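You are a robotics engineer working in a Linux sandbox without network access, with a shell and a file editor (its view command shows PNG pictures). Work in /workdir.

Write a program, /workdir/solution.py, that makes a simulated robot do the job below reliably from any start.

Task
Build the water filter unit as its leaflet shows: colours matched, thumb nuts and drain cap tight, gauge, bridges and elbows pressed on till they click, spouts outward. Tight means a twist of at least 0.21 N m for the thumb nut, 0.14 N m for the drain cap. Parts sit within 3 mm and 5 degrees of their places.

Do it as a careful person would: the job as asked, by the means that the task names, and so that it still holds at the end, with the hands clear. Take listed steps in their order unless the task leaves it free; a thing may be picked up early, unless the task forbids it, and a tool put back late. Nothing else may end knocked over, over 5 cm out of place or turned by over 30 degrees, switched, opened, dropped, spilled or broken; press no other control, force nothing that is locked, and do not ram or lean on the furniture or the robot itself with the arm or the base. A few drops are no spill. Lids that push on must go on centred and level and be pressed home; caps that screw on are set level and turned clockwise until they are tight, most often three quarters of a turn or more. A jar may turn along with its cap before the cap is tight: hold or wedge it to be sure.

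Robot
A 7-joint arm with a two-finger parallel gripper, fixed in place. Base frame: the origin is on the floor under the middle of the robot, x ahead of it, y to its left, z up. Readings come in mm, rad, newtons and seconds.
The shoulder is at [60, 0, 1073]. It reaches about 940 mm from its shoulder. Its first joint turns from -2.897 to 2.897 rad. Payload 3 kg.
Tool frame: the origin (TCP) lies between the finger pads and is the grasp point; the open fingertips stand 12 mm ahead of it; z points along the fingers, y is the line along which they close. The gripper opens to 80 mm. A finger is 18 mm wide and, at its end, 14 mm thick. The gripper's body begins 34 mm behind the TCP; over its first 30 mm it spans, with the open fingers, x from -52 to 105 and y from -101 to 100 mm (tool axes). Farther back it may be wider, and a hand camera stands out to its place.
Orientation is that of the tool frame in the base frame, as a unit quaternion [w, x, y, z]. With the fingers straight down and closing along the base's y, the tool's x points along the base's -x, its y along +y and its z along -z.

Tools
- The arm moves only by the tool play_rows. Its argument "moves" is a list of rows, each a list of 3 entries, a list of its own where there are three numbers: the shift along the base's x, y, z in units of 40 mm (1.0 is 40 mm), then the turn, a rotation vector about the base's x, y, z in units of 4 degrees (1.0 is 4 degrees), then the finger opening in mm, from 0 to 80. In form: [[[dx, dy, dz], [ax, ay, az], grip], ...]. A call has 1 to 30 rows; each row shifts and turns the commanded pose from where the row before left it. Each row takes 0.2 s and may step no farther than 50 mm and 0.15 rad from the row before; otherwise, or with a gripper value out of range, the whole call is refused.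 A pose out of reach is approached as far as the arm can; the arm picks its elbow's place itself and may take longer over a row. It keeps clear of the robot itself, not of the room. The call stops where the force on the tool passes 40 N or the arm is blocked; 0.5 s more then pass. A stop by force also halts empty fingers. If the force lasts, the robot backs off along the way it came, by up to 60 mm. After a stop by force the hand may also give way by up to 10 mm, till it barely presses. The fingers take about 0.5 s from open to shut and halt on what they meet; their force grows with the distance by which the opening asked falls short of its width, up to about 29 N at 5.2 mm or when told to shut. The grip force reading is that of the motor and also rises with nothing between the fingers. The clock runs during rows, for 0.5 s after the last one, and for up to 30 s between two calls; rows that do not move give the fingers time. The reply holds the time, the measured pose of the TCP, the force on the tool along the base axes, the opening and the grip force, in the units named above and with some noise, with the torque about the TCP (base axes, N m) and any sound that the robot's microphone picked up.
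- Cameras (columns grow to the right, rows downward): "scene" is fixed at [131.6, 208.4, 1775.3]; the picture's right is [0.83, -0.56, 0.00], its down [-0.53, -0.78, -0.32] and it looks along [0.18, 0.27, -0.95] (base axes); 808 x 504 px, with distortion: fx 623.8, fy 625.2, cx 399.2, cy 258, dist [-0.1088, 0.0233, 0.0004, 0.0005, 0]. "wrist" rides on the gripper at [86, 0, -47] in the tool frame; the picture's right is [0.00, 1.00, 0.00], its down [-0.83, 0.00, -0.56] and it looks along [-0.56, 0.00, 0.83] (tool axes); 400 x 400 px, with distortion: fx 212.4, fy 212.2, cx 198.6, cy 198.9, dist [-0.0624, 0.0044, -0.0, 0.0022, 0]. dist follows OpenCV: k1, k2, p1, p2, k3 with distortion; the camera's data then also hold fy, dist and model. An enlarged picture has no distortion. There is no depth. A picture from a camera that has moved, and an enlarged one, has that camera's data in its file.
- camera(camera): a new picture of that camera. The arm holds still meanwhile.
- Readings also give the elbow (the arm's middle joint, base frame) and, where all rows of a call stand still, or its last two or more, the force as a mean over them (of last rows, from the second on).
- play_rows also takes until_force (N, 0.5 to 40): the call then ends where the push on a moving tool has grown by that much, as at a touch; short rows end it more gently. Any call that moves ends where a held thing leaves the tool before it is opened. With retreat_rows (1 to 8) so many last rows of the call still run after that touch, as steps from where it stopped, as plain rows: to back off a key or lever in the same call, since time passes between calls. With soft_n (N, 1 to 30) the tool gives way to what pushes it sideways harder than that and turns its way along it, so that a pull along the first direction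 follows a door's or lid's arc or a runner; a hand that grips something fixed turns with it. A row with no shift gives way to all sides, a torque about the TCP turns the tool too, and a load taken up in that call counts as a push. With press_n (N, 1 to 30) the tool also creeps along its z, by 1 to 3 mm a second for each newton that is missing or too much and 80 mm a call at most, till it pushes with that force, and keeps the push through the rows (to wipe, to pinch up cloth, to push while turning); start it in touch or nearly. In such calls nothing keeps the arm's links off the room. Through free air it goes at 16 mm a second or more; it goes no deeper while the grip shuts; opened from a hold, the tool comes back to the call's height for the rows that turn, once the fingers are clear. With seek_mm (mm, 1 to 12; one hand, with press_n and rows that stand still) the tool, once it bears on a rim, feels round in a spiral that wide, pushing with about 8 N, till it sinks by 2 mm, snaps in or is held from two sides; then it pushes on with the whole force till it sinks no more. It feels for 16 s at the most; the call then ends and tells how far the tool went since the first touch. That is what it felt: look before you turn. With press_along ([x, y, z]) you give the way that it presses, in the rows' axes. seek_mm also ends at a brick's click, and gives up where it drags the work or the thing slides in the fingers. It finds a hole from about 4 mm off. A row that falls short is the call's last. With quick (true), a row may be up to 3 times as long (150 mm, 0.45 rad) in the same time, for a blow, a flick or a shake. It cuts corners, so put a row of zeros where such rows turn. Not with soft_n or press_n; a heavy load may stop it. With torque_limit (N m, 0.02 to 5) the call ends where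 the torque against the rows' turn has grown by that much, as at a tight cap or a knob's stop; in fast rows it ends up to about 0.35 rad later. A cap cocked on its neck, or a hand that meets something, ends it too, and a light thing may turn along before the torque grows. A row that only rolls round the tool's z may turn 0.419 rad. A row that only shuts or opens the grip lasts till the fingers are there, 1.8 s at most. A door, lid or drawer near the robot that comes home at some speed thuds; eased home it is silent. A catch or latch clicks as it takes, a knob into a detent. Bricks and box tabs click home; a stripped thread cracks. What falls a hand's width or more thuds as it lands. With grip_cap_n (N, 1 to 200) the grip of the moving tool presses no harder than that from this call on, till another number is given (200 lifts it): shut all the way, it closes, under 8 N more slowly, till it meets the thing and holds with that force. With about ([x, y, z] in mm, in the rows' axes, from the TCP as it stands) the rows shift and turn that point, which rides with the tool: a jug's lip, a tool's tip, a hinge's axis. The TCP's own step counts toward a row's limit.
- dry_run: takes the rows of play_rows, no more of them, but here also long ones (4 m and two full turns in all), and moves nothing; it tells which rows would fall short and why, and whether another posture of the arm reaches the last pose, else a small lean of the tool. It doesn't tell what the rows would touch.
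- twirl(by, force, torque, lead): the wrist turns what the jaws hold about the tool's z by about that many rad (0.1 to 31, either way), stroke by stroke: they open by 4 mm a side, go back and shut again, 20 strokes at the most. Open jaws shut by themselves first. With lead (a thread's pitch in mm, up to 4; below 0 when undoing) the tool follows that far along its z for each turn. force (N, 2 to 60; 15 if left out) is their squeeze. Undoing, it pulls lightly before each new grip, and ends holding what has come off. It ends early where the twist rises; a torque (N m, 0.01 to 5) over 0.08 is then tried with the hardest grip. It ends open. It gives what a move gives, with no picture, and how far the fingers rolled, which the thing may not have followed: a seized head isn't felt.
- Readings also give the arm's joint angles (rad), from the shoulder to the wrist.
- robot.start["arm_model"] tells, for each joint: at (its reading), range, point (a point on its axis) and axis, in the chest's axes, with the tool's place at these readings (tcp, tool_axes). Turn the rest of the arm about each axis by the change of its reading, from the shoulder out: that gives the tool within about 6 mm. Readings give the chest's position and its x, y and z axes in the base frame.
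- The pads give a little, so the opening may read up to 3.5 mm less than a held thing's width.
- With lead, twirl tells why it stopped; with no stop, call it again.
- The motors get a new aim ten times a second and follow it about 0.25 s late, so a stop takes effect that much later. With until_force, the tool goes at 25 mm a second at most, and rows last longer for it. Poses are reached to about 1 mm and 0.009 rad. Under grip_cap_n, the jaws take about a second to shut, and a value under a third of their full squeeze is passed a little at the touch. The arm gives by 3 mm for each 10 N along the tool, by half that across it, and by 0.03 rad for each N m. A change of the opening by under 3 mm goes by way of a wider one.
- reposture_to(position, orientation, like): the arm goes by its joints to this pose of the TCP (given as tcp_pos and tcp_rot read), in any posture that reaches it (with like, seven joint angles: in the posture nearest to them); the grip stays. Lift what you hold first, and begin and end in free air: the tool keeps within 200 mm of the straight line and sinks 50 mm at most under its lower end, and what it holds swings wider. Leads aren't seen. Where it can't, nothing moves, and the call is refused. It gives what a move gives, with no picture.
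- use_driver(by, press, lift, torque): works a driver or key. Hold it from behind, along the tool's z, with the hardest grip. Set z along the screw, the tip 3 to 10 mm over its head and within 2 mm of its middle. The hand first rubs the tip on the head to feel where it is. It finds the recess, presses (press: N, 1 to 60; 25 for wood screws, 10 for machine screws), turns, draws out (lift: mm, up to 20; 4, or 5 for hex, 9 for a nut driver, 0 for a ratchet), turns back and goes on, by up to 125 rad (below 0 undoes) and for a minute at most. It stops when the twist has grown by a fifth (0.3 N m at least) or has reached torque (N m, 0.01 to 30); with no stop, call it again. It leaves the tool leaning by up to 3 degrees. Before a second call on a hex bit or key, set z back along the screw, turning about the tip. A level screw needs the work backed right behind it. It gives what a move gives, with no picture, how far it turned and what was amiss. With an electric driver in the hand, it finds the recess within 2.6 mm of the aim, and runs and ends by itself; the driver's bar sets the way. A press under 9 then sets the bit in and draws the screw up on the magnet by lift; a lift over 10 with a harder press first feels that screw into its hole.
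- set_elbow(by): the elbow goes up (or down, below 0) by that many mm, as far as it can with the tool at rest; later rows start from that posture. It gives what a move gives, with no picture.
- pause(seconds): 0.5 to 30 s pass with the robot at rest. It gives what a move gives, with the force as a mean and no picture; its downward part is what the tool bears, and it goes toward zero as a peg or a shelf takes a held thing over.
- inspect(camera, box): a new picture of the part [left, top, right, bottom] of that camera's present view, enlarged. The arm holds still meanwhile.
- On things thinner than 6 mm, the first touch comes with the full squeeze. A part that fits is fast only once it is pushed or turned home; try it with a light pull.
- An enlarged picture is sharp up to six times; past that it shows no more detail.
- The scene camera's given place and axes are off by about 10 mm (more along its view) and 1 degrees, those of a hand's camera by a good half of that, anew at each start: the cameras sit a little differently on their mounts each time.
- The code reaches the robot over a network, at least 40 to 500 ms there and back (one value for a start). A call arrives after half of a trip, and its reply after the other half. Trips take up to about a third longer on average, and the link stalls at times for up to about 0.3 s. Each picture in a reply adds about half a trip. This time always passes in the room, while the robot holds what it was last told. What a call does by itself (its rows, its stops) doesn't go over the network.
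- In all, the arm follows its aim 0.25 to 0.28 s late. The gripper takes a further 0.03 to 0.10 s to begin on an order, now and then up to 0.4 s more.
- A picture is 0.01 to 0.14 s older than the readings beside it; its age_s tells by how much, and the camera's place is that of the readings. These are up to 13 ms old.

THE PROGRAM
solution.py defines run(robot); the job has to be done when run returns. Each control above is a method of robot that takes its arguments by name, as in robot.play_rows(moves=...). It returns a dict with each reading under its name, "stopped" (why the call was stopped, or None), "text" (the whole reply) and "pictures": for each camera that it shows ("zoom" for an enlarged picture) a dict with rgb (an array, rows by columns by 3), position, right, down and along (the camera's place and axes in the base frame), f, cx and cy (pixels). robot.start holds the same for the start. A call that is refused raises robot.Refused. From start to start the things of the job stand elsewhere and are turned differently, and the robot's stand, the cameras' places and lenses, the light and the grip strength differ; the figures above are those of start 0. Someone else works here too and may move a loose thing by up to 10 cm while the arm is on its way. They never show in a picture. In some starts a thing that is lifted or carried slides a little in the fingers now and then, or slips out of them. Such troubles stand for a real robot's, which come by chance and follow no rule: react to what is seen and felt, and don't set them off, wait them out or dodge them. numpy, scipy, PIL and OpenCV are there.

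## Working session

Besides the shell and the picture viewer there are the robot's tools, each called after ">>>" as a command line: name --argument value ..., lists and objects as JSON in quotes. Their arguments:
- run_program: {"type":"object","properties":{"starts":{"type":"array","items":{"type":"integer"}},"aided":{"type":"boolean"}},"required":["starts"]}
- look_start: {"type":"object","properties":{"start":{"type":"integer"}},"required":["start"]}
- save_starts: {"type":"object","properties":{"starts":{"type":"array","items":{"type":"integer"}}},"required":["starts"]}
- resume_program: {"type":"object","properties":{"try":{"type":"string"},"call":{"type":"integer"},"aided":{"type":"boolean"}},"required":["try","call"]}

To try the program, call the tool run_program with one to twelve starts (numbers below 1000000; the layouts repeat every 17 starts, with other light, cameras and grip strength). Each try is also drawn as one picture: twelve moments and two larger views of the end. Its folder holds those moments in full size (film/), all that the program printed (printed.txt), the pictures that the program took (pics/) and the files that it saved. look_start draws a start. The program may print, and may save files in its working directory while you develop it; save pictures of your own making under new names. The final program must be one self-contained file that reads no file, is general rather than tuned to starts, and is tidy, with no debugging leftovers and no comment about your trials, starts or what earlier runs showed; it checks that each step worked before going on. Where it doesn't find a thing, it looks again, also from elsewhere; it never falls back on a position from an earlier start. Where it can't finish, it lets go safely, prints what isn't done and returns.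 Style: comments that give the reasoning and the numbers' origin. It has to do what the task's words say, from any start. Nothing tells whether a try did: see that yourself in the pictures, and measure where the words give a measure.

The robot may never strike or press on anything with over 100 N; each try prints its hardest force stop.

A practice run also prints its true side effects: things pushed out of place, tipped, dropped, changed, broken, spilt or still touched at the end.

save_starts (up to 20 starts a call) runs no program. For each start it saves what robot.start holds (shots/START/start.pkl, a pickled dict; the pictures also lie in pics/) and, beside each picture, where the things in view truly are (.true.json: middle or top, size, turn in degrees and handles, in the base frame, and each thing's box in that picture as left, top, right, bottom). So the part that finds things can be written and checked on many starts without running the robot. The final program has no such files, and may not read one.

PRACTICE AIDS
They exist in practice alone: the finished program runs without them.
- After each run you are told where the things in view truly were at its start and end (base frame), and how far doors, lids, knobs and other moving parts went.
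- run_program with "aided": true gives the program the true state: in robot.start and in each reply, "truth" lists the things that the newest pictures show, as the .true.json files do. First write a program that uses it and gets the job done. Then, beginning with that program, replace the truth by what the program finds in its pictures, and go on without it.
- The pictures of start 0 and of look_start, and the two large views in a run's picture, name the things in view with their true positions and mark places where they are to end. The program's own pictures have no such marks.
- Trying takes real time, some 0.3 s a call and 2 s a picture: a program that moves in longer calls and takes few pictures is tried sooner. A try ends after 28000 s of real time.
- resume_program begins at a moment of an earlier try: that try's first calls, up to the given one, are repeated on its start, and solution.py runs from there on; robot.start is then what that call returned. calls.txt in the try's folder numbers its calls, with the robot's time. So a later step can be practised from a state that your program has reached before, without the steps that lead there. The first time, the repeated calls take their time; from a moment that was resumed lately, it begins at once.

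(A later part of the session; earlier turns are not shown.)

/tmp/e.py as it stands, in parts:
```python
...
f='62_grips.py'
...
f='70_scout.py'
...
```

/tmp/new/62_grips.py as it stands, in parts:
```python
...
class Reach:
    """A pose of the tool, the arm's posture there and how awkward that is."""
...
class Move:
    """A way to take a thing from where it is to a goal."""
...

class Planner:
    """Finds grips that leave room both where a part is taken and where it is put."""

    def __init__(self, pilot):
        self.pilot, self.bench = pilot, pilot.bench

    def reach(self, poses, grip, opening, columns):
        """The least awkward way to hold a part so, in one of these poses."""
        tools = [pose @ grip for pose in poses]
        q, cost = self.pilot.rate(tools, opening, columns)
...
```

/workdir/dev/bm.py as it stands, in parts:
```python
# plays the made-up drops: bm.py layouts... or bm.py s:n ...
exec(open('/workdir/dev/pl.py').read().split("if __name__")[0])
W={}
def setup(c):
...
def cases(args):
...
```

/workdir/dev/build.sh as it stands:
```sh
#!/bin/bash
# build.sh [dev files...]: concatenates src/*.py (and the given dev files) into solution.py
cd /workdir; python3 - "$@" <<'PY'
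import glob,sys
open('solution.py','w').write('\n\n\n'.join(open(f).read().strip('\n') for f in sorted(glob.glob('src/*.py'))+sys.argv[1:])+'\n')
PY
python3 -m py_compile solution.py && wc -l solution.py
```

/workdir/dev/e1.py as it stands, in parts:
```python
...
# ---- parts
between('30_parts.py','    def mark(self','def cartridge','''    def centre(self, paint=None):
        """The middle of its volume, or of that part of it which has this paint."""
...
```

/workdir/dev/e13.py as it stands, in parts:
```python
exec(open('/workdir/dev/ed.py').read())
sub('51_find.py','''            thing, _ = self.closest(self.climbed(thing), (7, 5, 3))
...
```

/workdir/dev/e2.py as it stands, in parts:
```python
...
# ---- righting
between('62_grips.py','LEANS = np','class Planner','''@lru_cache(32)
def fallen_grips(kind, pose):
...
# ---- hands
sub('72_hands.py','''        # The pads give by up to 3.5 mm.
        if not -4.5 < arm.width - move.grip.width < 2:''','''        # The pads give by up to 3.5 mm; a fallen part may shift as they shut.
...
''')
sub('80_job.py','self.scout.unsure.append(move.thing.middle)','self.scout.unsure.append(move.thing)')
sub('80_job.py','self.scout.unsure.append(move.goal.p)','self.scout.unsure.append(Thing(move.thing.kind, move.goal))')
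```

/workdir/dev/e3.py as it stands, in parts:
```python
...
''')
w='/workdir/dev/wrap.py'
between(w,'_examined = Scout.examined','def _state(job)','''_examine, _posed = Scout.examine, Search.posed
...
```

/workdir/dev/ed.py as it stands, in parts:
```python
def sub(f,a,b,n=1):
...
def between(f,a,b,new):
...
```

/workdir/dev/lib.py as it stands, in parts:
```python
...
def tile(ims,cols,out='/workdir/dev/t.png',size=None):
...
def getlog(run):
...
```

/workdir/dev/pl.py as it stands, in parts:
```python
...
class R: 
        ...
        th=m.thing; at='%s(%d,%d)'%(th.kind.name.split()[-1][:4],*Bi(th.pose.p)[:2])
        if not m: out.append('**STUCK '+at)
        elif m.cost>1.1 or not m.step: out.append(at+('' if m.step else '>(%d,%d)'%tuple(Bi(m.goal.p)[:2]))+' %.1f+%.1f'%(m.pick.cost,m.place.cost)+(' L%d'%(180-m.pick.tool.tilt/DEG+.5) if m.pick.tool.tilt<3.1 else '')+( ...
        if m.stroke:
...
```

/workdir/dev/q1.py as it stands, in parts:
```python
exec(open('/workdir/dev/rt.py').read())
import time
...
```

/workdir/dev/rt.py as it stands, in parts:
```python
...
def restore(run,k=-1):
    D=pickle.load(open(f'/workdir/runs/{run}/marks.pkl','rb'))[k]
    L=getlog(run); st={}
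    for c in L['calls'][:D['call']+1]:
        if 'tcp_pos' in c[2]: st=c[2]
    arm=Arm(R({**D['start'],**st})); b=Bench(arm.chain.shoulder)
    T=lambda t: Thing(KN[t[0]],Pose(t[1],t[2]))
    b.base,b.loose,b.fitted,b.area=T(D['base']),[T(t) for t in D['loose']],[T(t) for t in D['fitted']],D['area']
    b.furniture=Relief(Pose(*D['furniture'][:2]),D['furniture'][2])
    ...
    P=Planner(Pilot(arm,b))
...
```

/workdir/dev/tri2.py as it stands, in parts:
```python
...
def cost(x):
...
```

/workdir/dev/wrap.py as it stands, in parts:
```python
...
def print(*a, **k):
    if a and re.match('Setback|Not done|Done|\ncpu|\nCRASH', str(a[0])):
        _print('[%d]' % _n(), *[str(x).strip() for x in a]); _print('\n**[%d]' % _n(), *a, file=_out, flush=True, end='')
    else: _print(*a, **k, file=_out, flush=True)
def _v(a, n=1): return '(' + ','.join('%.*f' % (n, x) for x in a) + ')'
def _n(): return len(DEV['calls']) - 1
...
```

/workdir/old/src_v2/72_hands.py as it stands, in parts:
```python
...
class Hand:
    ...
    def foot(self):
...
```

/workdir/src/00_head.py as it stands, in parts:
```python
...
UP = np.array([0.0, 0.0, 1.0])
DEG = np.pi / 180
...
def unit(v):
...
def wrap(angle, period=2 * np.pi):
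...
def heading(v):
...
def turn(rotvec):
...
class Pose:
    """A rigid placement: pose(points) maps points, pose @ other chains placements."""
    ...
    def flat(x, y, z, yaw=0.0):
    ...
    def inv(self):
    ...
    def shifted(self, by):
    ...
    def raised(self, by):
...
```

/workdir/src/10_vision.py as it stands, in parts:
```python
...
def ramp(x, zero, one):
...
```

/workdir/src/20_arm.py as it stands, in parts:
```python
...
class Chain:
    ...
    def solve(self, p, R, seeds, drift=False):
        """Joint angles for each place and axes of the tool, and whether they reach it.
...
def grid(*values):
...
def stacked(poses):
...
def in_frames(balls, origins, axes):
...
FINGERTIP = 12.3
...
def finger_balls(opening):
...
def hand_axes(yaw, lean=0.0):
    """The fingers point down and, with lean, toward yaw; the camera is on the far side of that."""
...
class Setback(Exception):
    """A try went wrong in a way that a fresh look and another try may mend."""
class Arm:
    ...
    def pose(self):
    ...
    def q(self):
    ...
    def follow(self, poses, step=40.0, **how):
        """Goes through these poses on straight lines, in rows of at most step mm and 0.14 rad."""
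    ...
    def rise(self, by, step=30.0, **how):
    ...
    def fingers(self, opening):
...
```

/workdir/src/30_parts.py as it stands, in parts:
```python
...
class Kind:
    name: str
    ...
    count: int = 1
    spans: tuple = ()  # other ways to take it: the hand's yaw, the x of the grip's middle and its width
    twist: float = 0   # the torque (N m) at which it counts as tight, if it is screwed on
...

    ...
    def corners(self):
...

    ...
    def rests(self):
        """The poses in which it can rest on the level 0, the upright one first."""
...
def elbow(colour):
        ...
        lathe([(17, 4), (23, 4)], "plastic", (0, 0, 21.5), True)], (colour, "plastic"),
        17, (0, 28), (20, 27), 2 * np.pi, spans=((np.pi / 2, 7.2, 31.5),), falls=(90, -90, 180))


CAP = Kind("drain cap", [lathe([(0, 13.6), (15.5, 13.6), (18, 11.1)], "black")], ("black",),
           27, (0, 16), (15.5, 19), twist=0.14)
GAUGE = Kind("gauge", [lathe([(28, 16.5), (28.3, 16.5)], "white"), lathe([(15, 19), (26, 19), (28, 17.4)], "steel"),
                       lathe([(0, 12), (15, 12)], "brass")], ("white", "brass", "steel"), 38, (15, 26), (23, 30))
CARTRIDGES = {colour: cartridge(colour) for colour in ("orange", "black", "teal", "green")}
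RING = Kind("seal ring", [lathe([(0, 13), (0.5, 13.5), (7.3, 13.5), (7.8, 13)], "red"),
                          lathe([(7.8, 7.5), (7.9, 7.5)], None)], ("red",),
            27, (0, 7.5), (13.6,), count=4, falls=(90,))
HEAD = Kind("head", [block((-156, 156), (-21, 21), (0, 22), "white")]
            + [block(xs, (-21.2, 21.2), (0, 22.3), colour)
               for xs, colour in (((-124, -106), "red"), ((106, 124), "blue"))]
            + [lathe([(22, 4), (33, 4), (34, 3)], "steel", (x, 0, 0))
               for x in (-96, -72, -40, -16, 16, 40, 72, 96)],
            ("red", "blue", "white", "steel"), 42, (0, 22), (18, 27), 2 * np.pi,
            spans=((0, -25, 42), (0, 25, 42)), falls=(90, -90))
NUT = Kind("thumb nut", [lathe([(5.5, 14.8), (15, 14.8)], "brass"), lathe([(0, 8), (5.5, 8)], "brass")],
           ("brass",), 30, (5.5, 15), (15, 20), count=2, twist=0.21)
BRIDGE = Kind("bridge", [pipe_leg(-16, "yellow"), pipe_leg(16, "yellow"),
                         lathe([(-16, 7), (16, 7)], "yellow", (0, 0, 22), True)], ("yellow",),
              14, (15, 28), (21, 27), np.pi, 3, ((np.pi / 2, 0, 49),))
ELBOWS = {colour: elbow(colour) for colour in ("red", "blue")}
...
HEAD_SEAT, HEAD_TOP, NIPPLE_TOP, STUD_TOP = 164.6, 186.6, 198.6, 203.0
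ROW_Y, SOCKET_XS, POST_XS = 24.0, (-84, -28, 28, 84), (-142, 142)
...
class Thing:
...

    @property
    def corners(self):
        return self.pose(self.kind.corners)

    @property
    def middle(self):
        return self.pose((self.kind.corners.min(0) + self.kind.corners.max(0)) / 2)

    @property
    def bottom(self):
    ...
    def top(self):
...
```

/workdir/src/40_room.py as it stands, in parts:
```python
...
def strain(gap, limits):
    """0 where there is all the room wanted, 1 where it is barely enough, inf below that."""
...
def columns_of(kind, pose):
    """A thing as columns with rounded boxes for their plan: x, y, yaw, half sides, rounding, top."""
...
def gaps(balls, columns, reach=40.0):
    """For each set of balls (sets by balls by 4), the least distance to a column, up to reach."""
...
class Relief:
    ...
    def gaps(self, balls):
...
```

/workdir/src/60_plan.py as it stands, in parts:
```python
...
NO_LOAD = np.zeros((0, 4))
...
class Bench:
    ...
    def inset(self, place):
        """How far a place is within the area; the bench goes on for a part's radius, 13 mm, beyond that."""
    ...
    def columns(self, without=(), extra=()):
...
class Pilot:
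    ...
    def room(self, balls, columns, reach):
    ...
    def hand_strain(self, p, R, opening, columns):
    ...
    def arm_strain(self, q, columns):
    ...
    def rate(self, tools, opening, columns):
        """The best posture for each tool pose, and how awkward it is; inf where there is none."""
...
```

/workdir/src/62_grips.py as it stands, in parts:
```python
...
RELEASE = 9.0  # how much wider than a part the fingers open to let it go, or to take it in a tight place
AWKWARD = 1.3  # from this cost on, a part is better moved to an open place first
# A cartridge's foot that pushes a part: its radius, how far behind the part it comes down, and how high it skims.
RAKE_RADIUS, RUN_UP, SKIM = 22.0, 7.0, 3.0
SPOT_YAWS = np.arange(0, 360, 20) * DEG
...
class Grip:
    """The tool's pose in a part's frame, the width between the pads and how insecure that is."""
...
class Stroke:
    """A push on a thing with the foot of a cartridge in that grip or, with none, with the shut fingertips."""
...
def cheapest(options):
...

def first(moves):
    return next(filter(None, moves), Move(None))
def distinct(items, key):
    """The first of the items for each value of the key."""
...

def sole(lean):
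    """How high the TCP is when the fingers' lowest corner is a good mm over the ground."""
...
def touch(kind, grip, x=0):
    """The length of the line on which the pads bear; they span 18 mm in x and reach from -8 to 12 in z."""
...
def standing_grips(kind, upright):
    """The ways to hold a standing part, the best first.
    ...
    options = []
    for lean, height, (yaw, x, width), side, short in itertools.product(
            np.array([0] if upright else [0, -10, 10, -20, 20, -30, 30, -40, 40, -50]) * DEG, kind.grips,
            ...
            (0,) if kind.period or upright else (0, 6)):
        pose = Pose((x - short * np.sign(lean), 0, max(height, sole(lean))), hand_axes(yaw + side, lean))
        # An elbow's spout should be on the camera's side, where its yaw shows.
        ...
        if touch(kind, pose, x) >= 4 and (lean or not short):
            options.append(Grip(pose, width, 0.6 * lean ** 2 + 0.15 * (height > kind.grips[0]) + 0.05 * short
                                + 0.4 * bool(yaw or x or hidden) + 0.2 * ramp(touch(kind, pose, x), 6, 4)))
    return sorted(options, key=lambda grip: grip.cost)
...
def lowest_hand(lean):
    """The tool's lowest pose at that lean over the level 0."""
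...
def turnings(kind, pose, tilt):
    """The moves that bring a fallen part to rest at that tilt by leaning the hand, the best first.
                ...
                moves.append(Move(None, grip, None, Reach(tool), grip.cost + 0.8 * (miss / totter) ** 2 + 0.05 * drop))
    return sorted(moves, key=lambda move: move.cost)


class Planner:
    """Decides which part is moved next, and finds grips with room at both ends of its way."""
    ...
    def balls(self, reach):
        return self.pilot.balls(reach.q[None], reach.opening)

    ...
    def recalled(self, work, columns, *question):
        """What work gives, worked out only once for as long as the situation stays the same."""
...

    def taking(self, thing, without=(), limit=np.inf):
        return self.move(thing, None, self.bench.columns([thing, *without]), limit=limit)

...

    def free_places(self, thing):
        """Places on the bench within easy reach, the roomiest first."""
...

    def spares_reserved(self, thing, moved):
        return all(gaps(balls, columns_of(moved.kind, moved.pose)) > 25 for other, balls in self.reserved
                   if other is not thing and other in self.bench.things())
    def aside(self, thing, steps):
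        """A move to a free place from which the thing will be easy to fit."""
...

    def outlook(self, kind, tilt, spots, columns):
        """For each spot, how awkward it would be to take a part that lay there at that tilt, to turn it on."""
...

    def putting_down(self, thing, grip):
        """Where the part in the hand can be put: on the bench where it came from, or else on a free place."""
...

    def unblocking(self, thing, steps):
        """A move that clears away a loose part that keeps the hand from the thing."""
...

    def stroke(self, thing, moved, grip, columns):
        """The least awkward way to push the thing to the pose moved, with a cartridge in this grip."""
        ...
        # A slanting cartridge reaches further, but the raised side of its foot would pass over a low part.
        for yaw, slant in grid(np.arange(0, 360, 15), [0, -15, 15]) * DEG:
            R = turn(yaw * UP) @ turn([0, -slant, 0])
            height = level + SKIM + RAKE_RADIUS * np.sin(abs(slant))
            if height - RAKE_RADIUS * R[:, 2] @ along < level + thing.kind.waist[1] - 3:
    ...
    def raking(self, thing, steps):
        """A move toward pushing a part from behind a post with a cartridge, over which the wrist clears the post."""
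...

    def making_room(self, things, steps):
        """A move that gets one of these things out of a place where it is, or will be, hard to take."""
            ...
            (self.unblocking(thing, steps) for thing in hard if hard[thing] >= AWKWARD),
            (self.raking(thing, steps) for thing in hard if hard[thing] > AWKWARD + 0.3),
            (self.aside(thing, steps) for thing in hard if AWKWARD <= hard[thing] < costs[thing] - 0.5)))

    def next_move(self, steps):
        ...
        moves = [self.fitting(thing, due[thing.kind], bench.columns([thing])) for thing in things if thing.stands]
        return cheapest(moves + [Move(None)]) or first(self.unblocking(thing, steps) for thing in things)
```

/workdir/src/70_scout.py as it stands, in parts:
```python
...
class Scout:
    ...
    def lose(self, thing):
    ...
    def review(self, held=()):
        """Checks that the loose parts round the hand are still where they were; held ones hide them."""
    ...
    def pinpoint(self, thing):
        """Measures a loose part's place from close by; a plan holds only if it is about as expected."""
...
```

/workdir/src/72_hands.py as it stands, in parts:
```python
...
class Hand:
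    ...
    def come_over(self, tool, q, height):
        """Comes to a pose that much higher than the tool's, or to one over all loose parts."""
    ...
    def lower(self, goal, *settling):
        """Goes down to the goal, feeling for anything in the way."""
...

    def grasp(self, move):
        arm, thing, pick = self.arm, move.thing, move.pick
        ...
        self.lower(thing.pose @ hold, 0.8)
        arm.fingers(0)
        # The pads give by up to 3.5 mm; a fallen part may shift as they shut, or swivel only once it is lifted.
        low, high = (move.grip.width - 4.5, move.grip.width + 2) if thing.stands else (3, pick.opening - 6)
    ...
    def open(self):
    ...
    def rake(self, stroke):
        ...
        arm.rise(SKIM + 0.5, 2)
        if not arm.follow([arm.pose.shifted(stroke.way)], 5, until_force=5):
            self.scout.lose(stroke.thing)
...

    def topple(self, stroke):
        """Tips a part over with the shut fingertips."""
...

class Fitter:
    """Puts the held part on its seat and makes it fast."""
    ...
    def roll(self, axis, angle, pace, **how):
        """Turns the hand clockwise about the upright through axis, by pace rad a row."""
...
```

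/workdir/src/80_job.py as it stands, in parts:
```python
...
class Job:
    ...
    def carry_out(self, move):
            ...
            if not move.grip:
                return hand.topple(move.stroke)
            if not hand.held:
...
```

View /workdir/dev/t.png

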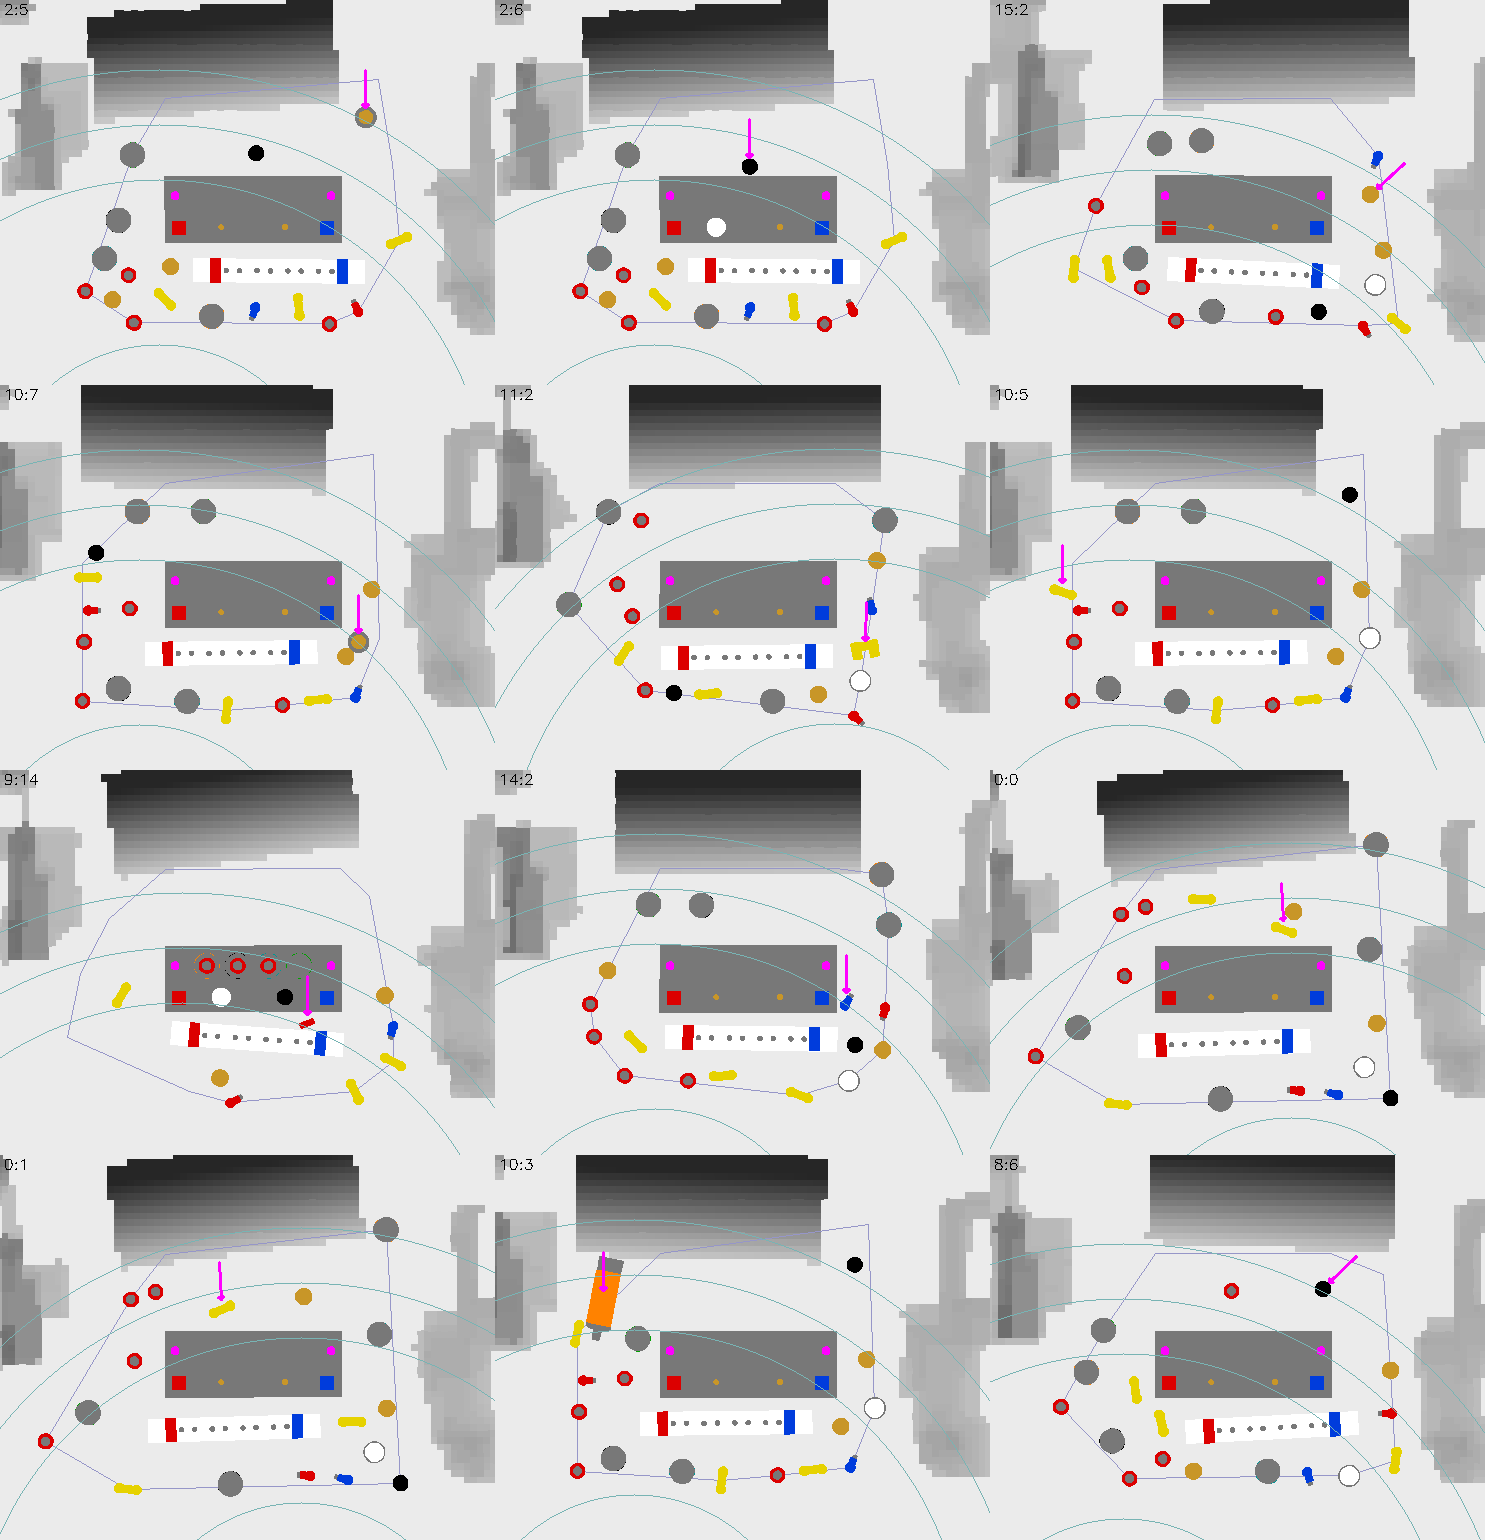

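```bash
cd /workdir; export OMP_NUM_THREADS=1; cat > dev/q13.py <<'EOF'
exec(open('/workdir/dev/bm.py').read().split("\nif __name__")[0])
lean=lambda R:round(np.arcsin(-R[2,0])/DEG)
for kind in (GAUGE,CAP,NUT,BRIDGE,ELBOWS['red'],RING,CARTRIDGES['teal']):
  for rest in kind.rests[1:]:
    M=turnings(kind,rest,rest.tilt-np.pi/2); D=distinct(M,lambda m:(lean((rest@m.grip.pose).R),lean(m.place.tool.R)))
    print(kind.name,round(rest.tilt/DEG),len(M),*['%d>%d:%.1f'%(lean((rest@m.grip.pose).R),lean(m.place.tool.R),m.cost) for m in D[:14]])
for c in cases(sys.argv[1:]):
    b,P,steps=setup(c); Bi=b.base.pose.inv(); t=b.loose[-1]; cols=b.columns([t])
    few=list(itertools.islice(P.free_places(t),12))
    pl=b.base.pose(grid(np.arange(-450,450,30),np.arange(-300,300,30),0)); pl=pl[[b.inset(p)>0 for p in pl]]; B=np.insert(pl,3,0,1)[:,None]; many=pl[P.pilot.room(B,cols,60)>32]
    for name,spots in (('few',few),('many',many)):
        out=[]; t0=time.time()
        for L in (-65,-55,-45,25,35,45):
            tools=[Pose.flat(*p,y)@lowest_hand(L*DEG) for p in spots for y in SPOT_YAWS]; cost=P.pilot.rate(tools,t.kind.width+9,cols)[1]
            out.append('%d:%.1f(%d)'%(L,cost.min(),np.isfinite(cost).sum()))
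        print(c['s'],c['n'],name,len(spots),*out,'%.1fs'%(time.time()-t0),flush=True)
EOF
python3 dev/q13.py 2:5 15:2 10:7 11:2
```

```text
gauge 90 155 30>-55:0.1 25>-55:0.2 30>-50:0.2 20>-55:0.3 -50>30:0.3 25>-50:0.3 30>-45:0.3 25>-60:0.4 -45>30:0.4 20>-60:0.4 -50>25:0.4 30>-60:0.4 20>-50:0.5 25>-45:0.5
gauge 180 2040 30>-55:0.7 25>-60:0.7 25>-55:0.9 30>-60:0.9 -50>35:0.9 25>-65:0.9 30>-50:0.9 -50>30:1.0 20>-65:1.0 20>-60:1.1 -45>35:1.3 -50>40:1.3 -45>40:1.3 30>-65:1.4
drain cap 90 200 25>-50:0.2 30>-50:0.2 25>-45:0.3 20>-50:0.3 30>-45:0.3 -50>25:0.3 30>-40:0.3 -45>25:0.3 30>-35:0.4 -50>20:0.4 25>-40:0.4 20>-45:0.4 -45>30:0.4 -40>25:0.4
drain cap 180 2024 30>-55:0.8 30>-50:0.8 25>-60:0.9 30>-60:1.0 -50>30:1.0 25>-55:1.1 -50>35:1.1 25>-65:1.1 20>-65:1.2 20>-60:1.3 30>-65:1.5 -45>35:1.5 25>-50:1.5 30>-45:1.5
thumb nut 90 162 30>-50:0.3 30>-45:0.3 25>-50:0.4 -50>25:0.4 25>-45:0.4 30>-40:0.4 20>-50:0.5 -45>25:0.5 -50>20:0.5 30>-55:0.6 -50>30:0.6 25>-55:0.6 -45>30:0.6 20>-45:0.6
thumb nut 180 1584 25>-60:1.1 -50>30:1.2 25>-55:1.2 -50>35:1.3 25>-65:1.3 20>-65:1.4 20>-60:1.5 -45>35:1.6 25>-50:1.6 -45>30:1.8 -50>25:1.9 20>-55:1.9 -40>35:2.3 10>-65:2.4
bridge 90 95 25>-55:0.2 25>-60:0.4 20>-55:0.4 25>-50:0.5 -50>30:0.5 20>-60:0.5 -45>30:0.6 -45>35:0.6 -50>35:0.7 -50>25:0.7 20>-65:0.7 25>-65:0.7 20>-50:0.8 25>-45:0.8
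bridge 180 146 30>-55:1.1 30>-50:1.2 25>-60:1.2 -50>30:1.3 25>-55:1.3 30>-60:1.4 -50>35:1.4 20>-60:1.6 -50>25:1.7 -45>35:1.7 25>-50:1.7 30>-45:1.8 -45>30:2.0 20>-55:2.0
red elbow 90 84 25>-55:0.3 -50>30:0.5 25>-50:0.5 20>-55:0.5 25>-60:0.5 -45>30:0.5 20>-60:0.6 -50>25:0.7 -45>35:0.7 -50>35:0.8 20>-50:0.8 20>-65:0.8 25>-45:0.8 25>-65:0.8
red elbow 90 84 25>-55:0.3 -50>30:0.5 25>-50:0.5 20>-55:0.5 25>-60:0.5 -45>30:0.5 20>-60:0.6 -50>25:0.7 -45>35:0.7 -50>35:0.8 20>-50:0.8 20>-65:0.8 25>-45:0.8 25>-65:0.8
red elbow 180 294 30>-55:0.9 30>-50:1.0 30>-60:1.1 25>-60:1.2 -50>30:1.2 25>-55:1.3 -50>35:1.3 30>-45:1.5 20>-60:1.6 -50>25:1.6 25>-50:1.7 -45>35:1.7 -45>30:1.9 20>-55:2.0
seal ring 90 211 -45>25:0.4 25>-45:0.4 25>-50:0.4 -40>25:0.5 20>-50:0.5 -45>20:0.5 -50>25:0.5 25>-40:0.5 20>-45:0.5 -50>20:0.5 -40>20:0.5 -45>15:0.6 25>-35:0.6 30>-35:0.6
teal cartridge 90 118 25>-65:0.0 30>-60:0.1 -40>50:0.1 -45>45:0.1 -50>40:0.2 20>-65:0.2 25>-60:0.2 30>-65:0.2 30>-55:0.2 -40>45:0.2 -45>40:0.3 -45>50:0.3 -50>35:0.3 -50>45:0.3
2 5 few 11 -65:inf(0) -55:inf(0) -45:1.1(1) 25:0.8(3) 35:0.8(7) 45:0.8(9) 0.1s
2 5 many 38 -65:0.9(3) -55:0.9(3) -45:0.5(7) 25:0.9(17) 35:0.8(21) 45:0.8(26) 0.5s
15 2 few 4 -65:inf(0) -55:inf(0) -45:inf(0) 25:0.6(5) 35:0.8(6) 45:0.8(6) 0.1s
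15 2 many 30 -65:inf(0) -55:0.8(1) -45:0.5(3) 25:0.5(19) 35:0.8(22) 45:0.8(18) 0.4s
10 7 few 9 -65:inf(0) -55:inf(0) -45:inf(0) 25:0.5(5) 35:0.8(7) 45:0.8(9) 0.1s
10 7 many 43 -65:0.8(4) -55:0.8(4) -45:inf(0) 25:0.5(2) 35:0.8(7) 45:0.8(11) 0.7s
11 2 few 12 -65:inf(0) -55:inf(0) -45:inf(0) 25:0.6(4) 35:0.8(2) 45:0.8(2) 0.2s
11 2 many 35 -65:inf(0) -55:inf(0) -45:inf(0) 25:0.6(5) 35:0.8(2) 45:0.8(9) 0.5s
```

```bash
cd /workdir; export OMP_NUM_THREADS=1; cat > dev/e14.py <<'EOF'
exec(open('/workdir/dev/ed.py').read())
G='62_grips.py'
# --- the head can be taken by its middle nipples
sub('30_parts.py',"spans: tuple = ()  # other ways to take it: the hand's yaw, the x of the grip's middle and its width",
 "spans: tuple = ()  # other ways to take it: the hand's yaw, the grip's x and width, and the level under the fingers")
sub('30_parts.py','spans=((np.pi / 2, 7.2, 31.5),)','spans=((np.pi / 2, 7.2, 31.5, 0),)')
sub('30_parts.py','''42, (0, 22), (18, 27), 2 * np.pi,
            spans=((0, -25, 42), (0, 25, 42)), falls''','''42, (0, 33), (18, 27), 2 * np.pi,
            spans=((0, -25, 42, 0), (0, 25, 42, 0), (np.pi / 2, 0, 40, 22)), falls''')
sub('30_parts.py','((np.pi / 2, 0, 49),)','((np.pi / 2, 0, 49, 0),)')
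sub(G,'(yaw, x, width), side, short','(yaw, x, width, floor), side, short')
sub(G,'max(height, sole(lean))), hand_axes(yaw + side','max(height, floor + sole(lean))), hand_axes(yaw + side')
sub(G,'''            options.append(Grip(pose, width, 0.6 * lean ** 2 + 0.15 * (height > kind.grips[0]) + 0.05 * short
                                + 0.4 * bool(yaw or x or hidden) + 0.2 * ramp(touch(kind, pose, x), 6, 4)))''',
'''            unusual = 0.15 * (height > kind.grips[0]) + 0.05 * short + 0.4 * bool(yaw or x or hidden)
            frail = 0.2 * ramp(touch(kind, pose, x), 6, 4) + AWKWARD * bool(floor)
            options.append(Grip(pose, width, 0.6 * lean ** 2 + unusual + frail))''')
sub('30_parts.py','''    @property
    def stands(self):''','''    @property
    def rim(self):
        """Points round its plan, 10 mm over its foot, as balls without a size."""
        plan = cv2.approxPolyDP(cv2.convexHull(np.float32(self.corners[:, :2])), 1, True)[:, 0]
        points = np.linspace(plan, np.roll(plan, 1, 0), 10, endpoint=False).reshape(-1, 2)
        return np.hstack([points, np.tile([self.bottom + 10, 0], (len(points), 1))])

    @property
    def stands(self):''')
# --- pushes
sub(G,'''# A cartridge's foot that pushes a part: its radius, how far behind the part it comes down, and how high it skims.
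RAKE_RADIUS, RUN_UP, SKIM = 22.0, 7.0, 3.0''','''# What pushes a part comes down so far behind it, and skims the ground at this height.
RUN_UP, SKIM = 7.0, 3.0
RAKE_RADIUS = 22.0  # of a cartridge's foot''')
sub(G,'''class Planner:
''','''def rake_starts(thing, along, grip):
    """The tool's poses, and their costs, that have the foot of a cartridge in this grip just behind the thing."""
    behind = thing.middle - along * (np.max((thing.middle - thing.corners) @ along) + RAKE_RADIUS + RUN_UP)
    # A slanting cartridge reaches further, but the raised side of its foot would pass over a low part.
    for yaw, slant in grid(np.arange(0, 360, 15), [0, -15, 15]) * DEG:
        R = turn(yaw * UP) @ turn([0, -slant, 0])
        height = thing.bottom + SKIM + RAKE_RADIUS * np.sin(abs(slant))
        if height - RAKE_RADIUS * R[:, 2] @ along < thing.top - 3.4:
            yield Pose(behind + R[:, 2] * (height - behind[2]) / R[2, 2], R) @ grip.pose, grip.cost + 0.2 * bool(slant)


def tip_starts(thing, along, levels):
    """The same for the shut fingertips, at these levels and with a flat side toward the thing."""
    for yaw, lean, level in grid(np.arange(4) * np.pi / 2, np.array([0, -20, 20, -40, 40]) * DEG, levels):
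        R = hand_axes(heading(along) + yaw, lean)
        p = np.append((thing.middle - FINGERTIP * R[:, 2])[:2], level + sole(lean)) - np.outer(range(120), along)
        free = gaps(in_frames(finger_balls(0), p, R[None]), columns_of(thing.kind, thing.pose)) > RUN_UP
        yield Pose(p[free.argmax()], R), 0.6 * lean ** 2 + 0.3 * (level > levels[0])


class Planner:
''')
between(G,'    def stroke(self','    def making_room(','''    def stroke(self, thing, moved, starts, way, columns, grip=None):
        """The least awkward of the starts from which the tool can go that way, to bring the thing to moved."""
        pilot, (tools, costs), shares = self.pilot, zip(*starts), np.linspace(0, 1, 5)
        width, rake = (grip.width, grid(0, 0, [5, 35, 65, 95, 120], RAKE_RADIUS)) if grip else (0, NO_LOAD)
        (p, R), (q, cost), best = stacked(tools), pilot.rate(tools, width, columns), Stroke()
        cost += costs + pilot.hand_strain(p, R, width, columns_of(thing.kind, thing.pose))
        for i in np.argsort(cost)[:6]:
            if cost[i] < best.cost:
                places, axes = p[i] + np.outer(shares, way), np.tile(R[i], (len(shares), 1, 1))
                postures, reached = pilot.chain.solve(places, axes, q[i], drift=True)
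                strains = pilot.hand_strain(places, axes, width, columns) + pilot.arm_strain(postures, columns)
                balls = pilot.balls(postures, width)
                if grip:
                    held = in_frames(in_frames(rake, *stacked([grip.pose.inv()]))[0], places, axes)
                    strains, balls = strains + strain(pilot.room(held, columns, 15), (3, 15)), np.hstack([balls, held])
                if reached.all():
                    best = cheapest([best, Stroke(thing, moved, way, grip, Reach(tools[i], q[i]), balls.reshape(-1, 4),
                                                  max(cost[i], costs[i] + strains.max()))])
        return best

    def strokes(self, thing, length, columns, grips):
        """The strokes of that length that would bring the thing to where it is easy to take, the best first."""
        options, yaws = [], np.arange(0, 360, 15) * DEG
        # A long part goes straight only along itself or across.
        if np.ptp(thing.rim, axis=0).max() > 80:
            yaws = yaws[::6] + heading(thing.pose.R[:, 0 if thing.stands else 2])
        for along in turn(np.outer(yaws, UP))[..., 0]:
            moved, way = Thing(thing.kind, thing.pose.shifted(length * along)), (length + RUN_UP) * along
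            # It may slide along what it lies against, but not into anything.
            track = np.linspace(thing.rim, moved.rim, 6)
            room = self.pilot.room(track, columns, 8)
            if self.bench.inset(moved.middle) < -12 or room.min() < room[0] - 1:
                continue
            # Where something low is behind the part, the fingertips push it near its top.
            starts = ([(rake_starts(thing, along, grip), grip) for grip in grips]
                      or [(tip_starts(thing, along, [thing.bottom + 1.5, thing.top - 6]), None)])
            stroke = cheapest(self.stroke(thing, moved.pose, poses, way, columns, grip) for poses, grip in starts)
            freed = stroke.cost < 2 * AWKWARD and self.move(moved, None, columns, limit=AWKWARD - 0.2)
            if freed:
                options.append(replace(stroke, cost=stroke.cost + freed.cost,
                                       balls=np.vstack([stroke.balls, *track, self.balls(freed.pick)])))
        return sorted(options, key=lambda option: option.cost)

    def pushing(self, thing, steps):
        """A move toward pushing a part into the open; behind a post, a cartridge has to lengthen the fingers."""
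        if thing in self.rakes():
            return Move(thing)
        fixed, pushers = self.bench.columns([other for other in self.bench.loose if other.kind is not HEAD] + [thing]), [()]
        if self.rakes() and thing.kind is not HEAD:
            grips = standing_grips(CARTRIDGES["black"], False)
            pushers.append(tuple(grip for grip in grips if grip.cost < 0.33 and not grip.pose.p[0]))
        # A round foot sheds a round part sideways, by an angle that grows fivefold over 100 mm.
        return first(self.readying(stroke, steps) for grips in pushers for length in (75, 105, 45) for stroke in
                     self.recalled(lambda: self.strokes(thing, length, fixed, grips), fixed, thing.pose, length, grips))

    def toppling(self, thing, steps):
        """A move toward tipping the head from its side back onto its foot."""
        along = -unit(thing.pose.R[:, 2] * [1, 1, 0])
        moved = Thing(HEAD, Pose.flat(*(thing.pose.p + 21 * along)[:2], thing.bottom, thing.pose.yaw))
        # Pushed near its upper edge, it falls after 20 mm if it doesn't slide; the fingertips rise over its nipples.
        stroke = self.stroke(thing, moved.pose, tip_starts(thing, along, [thing.top - 9]),
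                             (RUN_UP + 33) * along + 11 * UP, self.bench.columns([thing]))
        if stroke.cost == np.inf or self.pilot.room(moved.rim[None], self.bench.columns(self.bench.loose), 9) < 2:
            return Move(thing)
        return self.readying(replace(stroke, balls=moved.rim), steps)

    def rakes(self):
        return [thing for thing in self.bench.loose if thing.kind in CARTRIDGES.values() and thing.stands]

    def readying(self, stroke, steps):
        """A move that clears a loose part out of the stroke's way or, if there is none, that makes the stroke."""
        in_way = [other for other in self.bench.loose
                  if other is not stroke.thing and gaps(stroke.balls[None], columns_of(other.kind, other.pose)) < 10]
        self.reserved.append((stroke.thing, stroke.balls))
        if any(other.kind is not HEAD for other in in_way):
            return first(remedy(other, steps) for remedy in (self.aside, self.unblocking) for other in in_way)
        if not stroke.grip:
            return Move(stroke.thing, None, stroke.start, None, stroke.cost, None, stroke)
        return cheapest(Move(rake, stroke.grip, pick, pick, pick.cost, None, stroke) for rake in self.rakes()
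                        for pick in [self.pick(rake, stroke.grip, self.bench.columns([rake]))])

''')
sub(G,'return self.pilot.balls(reach.q[None], reach.opening)','return self.pilot.balls(reach.q[None], reach.opening)[0]')
sub(G,'all(gaps(balls, columns_of(moved.kind','all(gaps(balls[None], columns_of(moved.kind')
sub(G,'(self.raking(thing, steps) for','(self.pushing(thing, steps) for')
# --- righting
between(G,'    def free_places(','    def spares_reserved(','''    def places(self, spacing):
        """Places on the bench within easy reach, as sets of one ball without a size."""
        places = self.bench.base.pose(grid(np.arange(-450, 450, spacing), np.arange(-300, 300, spacing), 0))
        away = np.linalg.norm((places - self.pilot.chain.shoulder)[:, :2], axis=1)
        places = places[(away > 280) & (away < 760) & [self.bench.inset(place) > 0 for place in places]]
        return np.insert(places, 3, 0, 1)[:, None]

    def free_places(self, thing):
        """Places where the thing can stand, the roomiest first."""
        bench, balls = self.bench, self.places(15)
        places = balls[:, 0, :3]
        columns = bench.columns([thing], [Thing(HEAD, bench.base.pose @ Pose((0, ROW_Y, HEAD_SEAT)))])
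        # The fingers need room from all things; the hand, thrice as wide, from tall ones and the unit to be.
        tall = columns[:, 6] > bench.level + (60 if thing.kind.grips[0] < 60 else 170)
        room = np.min([gaps(balls, columns, 90), gaps(balls, columns[tall], 270) / 3 + 10,
                       bench.furniture.gaps(balls)], 0)
        while room.max() > 32:
            place = places[room.argmax()]
            room[np.linalg.norm(places - place, axis=1) < 45] = 0
            yield place

''')
between(G,'    def outlook(','    def putting_down(','''    def spots(self, columns):
        """Frames on the bench where a part may be let tumble, and a cost for what is near each, or for the edge."""
        balls = self.places(30)
        places = [(place, 0.4 * ramp(room, 55, 32) + 0.4 * ramp(self.bench.inset(place), 30, 0))
                  for place, room in zip(balls[:, 0, :3], self.pilot.room(balls, columns, 55)) if room > 32]
        return ([Pose.flat(*place, yaw) for place, _ in places for yaw in SPOT_YAWS],
                np.repeat([cost for _, cost in places], len(SPOT_YAWS)))

    def landings(self, moves, spots, extra, columns):
        """The turning moves, each ending at the spot that suits it best."""
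        places = {}
        for move in moves:
            key = (move.place.tool.R.round(2) + 0).tobytes(), (move.place.tool.p.round() + 0).tobytes()
            if key not in places:
                places[key] = self.reach([spot @ move.goal for spot in spots], move.grip, move.grip.width + RELEASE,
                                         columns, extra=extra)
            yield replace(move, place=places[key], cost=move.cost + places[key].cost)

    def outlook(self, kind, tilt, spots, columns):
        """For each spot, how awkward it would be to turn a part on that lay there at that tilt."""
        lying = Thing(kind, Pose(R=turn([0, 0, np.pi / 2]) @ turn([tilt, 0, 0])))
        lying.pose = lying.pose.shifted(-np.append(lying.middle[:2], lying.bottom))
        moves = distinct(turnings(kind, lying.pose, tilt - np.pi / 2),
                         lambda move: (slant(lying.pose @ move.grip.pose), slant(move.place.tool)))
        moves = distinct(by_cost(self.landings(moves, spots, 0, columns)), lambda move: slant(lying.pose @ move.grip.pose))
        costs = np.full(len(spots), np.inf)
        for move in moves:
            tools = [spot @ lying.pose @ move.grip.pose for spot in spots]
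            costs = np.minimum(costs, move.cost / 2 + self.pilot.rate(tools, move.grip.width + 2 * RELEASE, columns)[1])
        costs[self.pilot.room(in_frames(lying.rim, *stacked(spots)), columns, 9) < 8] = np.inf
        # It lands a little off, so the yaws next to the chosen one count as well.
        worst = ndimage.maximum_filter1d(costs.reshape(-1, len(SPOT_YAWS)), 3, mode="wrap").ravel()
        return (costs + np.minimum(worst, 3)) / 2

    def righting(self, thing, without=()):
        """A move that stands a fallen part on a free place, or lays it where the next one gets further."""
        kind, columns = thing.kind, self.bench.columns([thing, *without])
        spots, extra = self.spots(columns)
        for tilt in (0, np.pi / 2, np.pi) * bool(spots):
            moves = [replace(move, thing=thing, pick=pick, cost=move.cost + pick.cost)
                     for move in turnings(kind, thing.pose, tilt) for pick in [self.pick(thing, move.grip, columns)]]
            moves = distinct(by_cost(moves), lambda move: (move.place.tool.R.round(1) + 0).tobytes())[:12]
            outlook = self.outlook(kind, tilt, spots, columns) if moves and tilt else 0
            for move in by_cost(self.landings(moves, spots, extra + outlook, columns)):
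                return move
        return Move(thing)

''')
sub(G,'''def first(moves):''','''def by_cost(moves):
    """The possible ones of the moves, the best first."""
    return sorted(filter(None, moves), key=lambda move: move.cost)


def first(moves):''')
sub(G,'''def sole(lean):''','''def slant(tool):
    return tool.R[2, 0].round(2)


def sole(lean):''')
sub(G,'''    return sorted(moves, key=lambda move: move.cost)


def rake_starts''','''    return by_cost(moves)


def rake_starts''')
sub(G,'''    for yaw, slant in grid(np.arange(0, 360, 15), [0, -15, 15]) * DEG:
        R = turn(yaw * UP) @ turn([0, -slant, 0])
        height = thing.bottom + SKIM + RAKE_RADIUS * np.sin(abs(slant))''','''    for yaw, tilt in grid(np.arange(0, 360, 15), [0, -15, 15]) * DEG:
        R = turn(yaw * UP) @ turn([0, -tilt, 0])
        height = thing.bottom + SKIM + RAKE_RADIUS * np.sin(abs(tilt))''')
sub(G,'0.2 * bool(slant)','0.2 * bool(tilt)')
between(G,'    def unblocking(','    def stroke(self','''    def unblocking(self, thing, steps, attempt=None):
        """A move that clears away a loose part that hinders the attempt, which is mostly to take the thing."""
        def remoteness(other):
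            return np.linalg.norm(other.pose.p - thing.pose.p) / (1 + other.kind.waist[1] / 60)

        attempt = attempt or self.taking
        blockers = sorted(self.movable(thing), key=remoteness)[:6]
        freed = attempt(thing, blockers)
        enough = min(attempt(thing).cost - 0.5, freed.cost + 0.5)
        if not freed.cost < enough:
            return Move(thing)
        for blocker in blockers[::-1]:
            fewer = [other for other in blockers if other is not blocker]
            move = attempt(thing, fewer)
            if move.cost < enough:
                blockers, freed = fewer, move
        self.reserved += [(thing, self.balls(reach)) for reach in (freed.pick, freed.place) if reach.tool]
        return first(self.aside(blocker, steps) for blocker in blockers)

    def movable(self, but):
        """The loose parts that may be set aside; for the head, there is no other place."""
        return [thing for thing in self.bench.loose if thing is not but and thing.kind is not HEAD]

''')
sub(G,'self.bench.columns([other for other in self.bench.loose if other.kind is not HEAD] + [thing]), [()]','self.bench.columns([thing, *self.movable(thing)]), [()]')
sub(G,'''    def taking(self, thing, without=(), limit=np.inf):
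        return self.move(thing, None, self.bench.columns([thing, *without]), limit=limit)''','''    def taking(self, thing, without=()):
        return self.move(thing, None, self.bench.columns([thing, *without]))''')
sub(G,'''            (self.aside(thing, steps) for thing in hard if AWKWARD <= hard[thing] < costs[thing] - 0.5)))''',
'''            (self.aside(thing, steps) for thing in hard if AWKWARD <= hard[thing] < costs[thing] - 0.5)))''')
between(G,'''        return cheapest(moves + [Move(None)]) or''',None,'''        # Those at the back go first, as the unit walls them in.
        return first(itertools.chain(
            sorted(moves, key=lambda move: move.cost - 0.001 * bench.base.pose.inv()(move.thing.middle)[1]),
            (self.unblocking(thing, steps) for thing in things),
            (self.unblocking(thing, steps, self.righting) for thing in things if not thing.stands)))
''')
H='72_hands.py'
between(H,'    def grasp(','        arm.fingers(0)\n        # The pads give','''    def approach(self, thing, reach):
        """Brings the tool to the planned pose, which follows the part if a close look finds it a little off."""
        arm, hold = self.arm, thing.pose.inv() @ reach.tool
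        # The fingers spread only where the plan has room for that.
        arm.fingers(min(arm.grip, reach.opening))
        self.come_over(reach.tool, reach.q, 50)
        arm.fingers(reach.opening)
        self.scout.review()
        # The last look is taken with the fingertips just over the part.
        self.lower(reach.tool.raised(max(thing.top - reach.tool.p[2] + 20, 5)), 1.5)
        self.scout.pinpoint(thing)
        self.lower(thing.pose @ hold, 0.8)

    def grasp(self, move):
        arm, thing, pick = self.arm, move.thing, move.pick
        # Of the poses in which the part looks the same, this is the one that the grip refers to.
        thing.pose = pick.tool @ (move.grip.pose @ pick.off).inv()
        self.approach(thing, pick)
''')
between(H,'    def topple(','class Fitter','''    def nudge(self, stroke):
        """Pushes a part along, or tips it over, with the shut fingertips."""
        arm, thing = self.arm, stroke.thing
        self.approach(thing, stroke.start)
        self.shove(stroke, 3, 8)
        arm.rise(30)


''')
between(H,"        if not arm.follow([arm.pose.shifted(stroke.way)], 5, until_force=5):",'    def nudge(','''        self.shove(stroke, 5, 5)

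    def shove(self, stroke, step, force):
        arm, thing = self.arm, stroke.thing
        self.scout.lose(thing)
        if not arm.follow([arm.pose.shifted(stroke.way)], step, until_force=force):
            raise Setback(f"the {thing.kind.name} wouldn't move")
        thing.pose = stroke.moved
        arm.follow([arm.pose.shifted(-RUN_UP * unit(stroke.way * [1, 1, 0]))], 5)

''')
sub('80_job.py','hand.topple(move.stroke)','hand.nudge(move.stroke)')
sub('/workdir/dev/wrap.py',"print('\\n#%d TOPPLE c%.1f' % (_n(), m.cost), end='')","print('\\n#%d NUDGE %s%s>%s c%.1f L%d' % (_n(), m.thing.kind.name, _v(Bi(m.thing.middle), 0), _v(Bi(m.stroke.moved.p)[:2], 0), m.cost, 180.5 - m.pick.tool.tilt / DEG), end='')")
sub('/workdir/dev/ev.sh','RAKE|','RAKE|NUDGE|')
sub('/workdir/dev/pl.py',"        if not m: out.append('**STUCK '+at)\n","""        if m and not m.grip:
            th.pose=m.stroke.moved; out.append('NUDGE %s>(%d,%d) c%.1f L%d'%(at,*Bi(th.pose.p)[:2],m.cost,180.5-m.pick.tool.tilt/DEG)); continue
        if not m: out.append('**STUCK '+at)
""")
sub('/workdir/dev/rt.py',"""    L=getlog(run); st={}
    for c in L['calls'][:D['call']+1]:""","""    st={}
    for c in getlog(run)['calls'][:D['call']+1] if glob.glob(f'/workdir/runs/{run}/log.pkl') else []:""")
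EOF
python3 dev/e14.py && dev/build.sh && awk 'length>120 {print FILENAME": "FNR}' src/*.py; S=$(grep STUCK dev/bm_v7.txt | awk '{print $2}'); A=$(echo $S | cut -d' ' -f1-19); B=$(echo $S | cut -d' ' -f20-); (timeout 560 python3 dev/bm.py $A > dev/a.txt 2>&1 & timeout 560 python3 dev/bm.py $B > dev/b.txt 2>&1; wait); cat dev/a.txt dev/b.txt
```

```text
2678 solution.py
src/30_parts.py: 104
src/62_grips.py: 358
STUCK 0:0 brid(74,89,15)t180 f0 149s t2.8 t2.2 t2.2 t2.2 t2.2 t2.2 t2.2 t2.3 t2.1
STUCK 0:1 brid(-56,99,15)t180 f0 173s t2.8 t2.2 t2.2 t2.2 t2.2 t2.2 t2.3 t2.1 t2.2
Traceback (most recent call last):
  File "/workdir/dev/bm.py", line 35, in <module>
    for c in cases(sys.argv[1:]): play(c)
                                  ~~~~^^^
  File "/workdir/dev/bm.py", line 17, in play
    m=P.making_room([thing],steps) if not thing.stands or P.later(thing,steps)>3 else None
                                                          ~~~~~~~^^^^^^^^^^^^^
  File "/workdir/src/62_grips.py", line 287, in later
    return self.fitting(thing, step, bench.columns([thing, *gone, *without], seated), limit).cost
           ~~~~~~~~~~~~^^^^^^^^^^^^^^^^^^^^^^^^^^^^^^^^^^^^^^^^^^^^^^^^^^^^^^^^^^^^^^^^^^^^^
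  File "/workdir/src/62_grips.py", line 275, in fitting
    return self.move(thing, alike(seated, step.kind.period), columns, step, limit)
           ~~~~~~~~~^^^^^^^^^^^^^^^^^^^^^^^^^^^^^^^^^^^^^^^^^^^^^^^^^^^^^^^^^^^^^^
  File "/workdir/src/62_grips.py", line 259, in move
    for grip in standing_grips(kind, screwed or kind is HEAD) if thing.stands else fallen_grips(kind, thing.pose):
                ~~~~~~~~~~~~~~^^^^^^^^^^^^^^^^^^^^^^^^^^^^^^^
  File "/workdir/src/62_grips.py", line 114, in standing_grips
    for lean, height, (yaw, x, width, floor), side, short in itertools.product(
                      ^^^^^^^^^^^^^^^^^^^^^^
ValueError: not enough values to unpack (expected 4, got 3)
Traceback (most recent call last):
  File "/workdir/dev/bm.py", line 35, in <module>
    for c in cases(sys.argv[1:]): play(c)
                                  ~~~~^^^
  File "/workdir/dev/bm.py", line 17, in play
    m=P.making_room([thing],steps) if not thing.stands or P.later(thing,steps)>3 else None
      ~~~~~~~~~~~~~^^^^^^^^^^^^^^^
  File "/workdir/src/62_grips.py", line 498, in making_room
    hard = {thing: self.taking(thing).cost for thing in things if costs[thing] > AWKWARD}
                   ~~~~~~~~~~~^^^^^^^
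  File "/workdir/src/62_grips.py", line 271, in taking
    return self.move(thing, None, self.bench.columns([thing, *without]))
           ~~~~~~~~~^^^^^^^^^^^^^^^^^^^^^^^^^^^^^^^^^^^^^^^^^^^^^^^^^^^^
  File "/workdir/src/62_grips.py", line 259, in move
    for grip in standing_grips(kind, screwed or kind is HEAD) if thing.stands else fallen_grips(kind, thing.pose):
                ~~~~~~~~~~~~~~^^^^^^^^^^^^^^^^^^^^^^^^^^^^^^^
  File "/workdir/src/62_grips.py", line 114, in standing_grips
    for lean, height, (yaw, x, width, floor), side, short in itertools.product(
                      ^^^^^^^^^^^^^^^^^^^^^^
ValueError: not enough values to unpack (expected 4, got 3)
```

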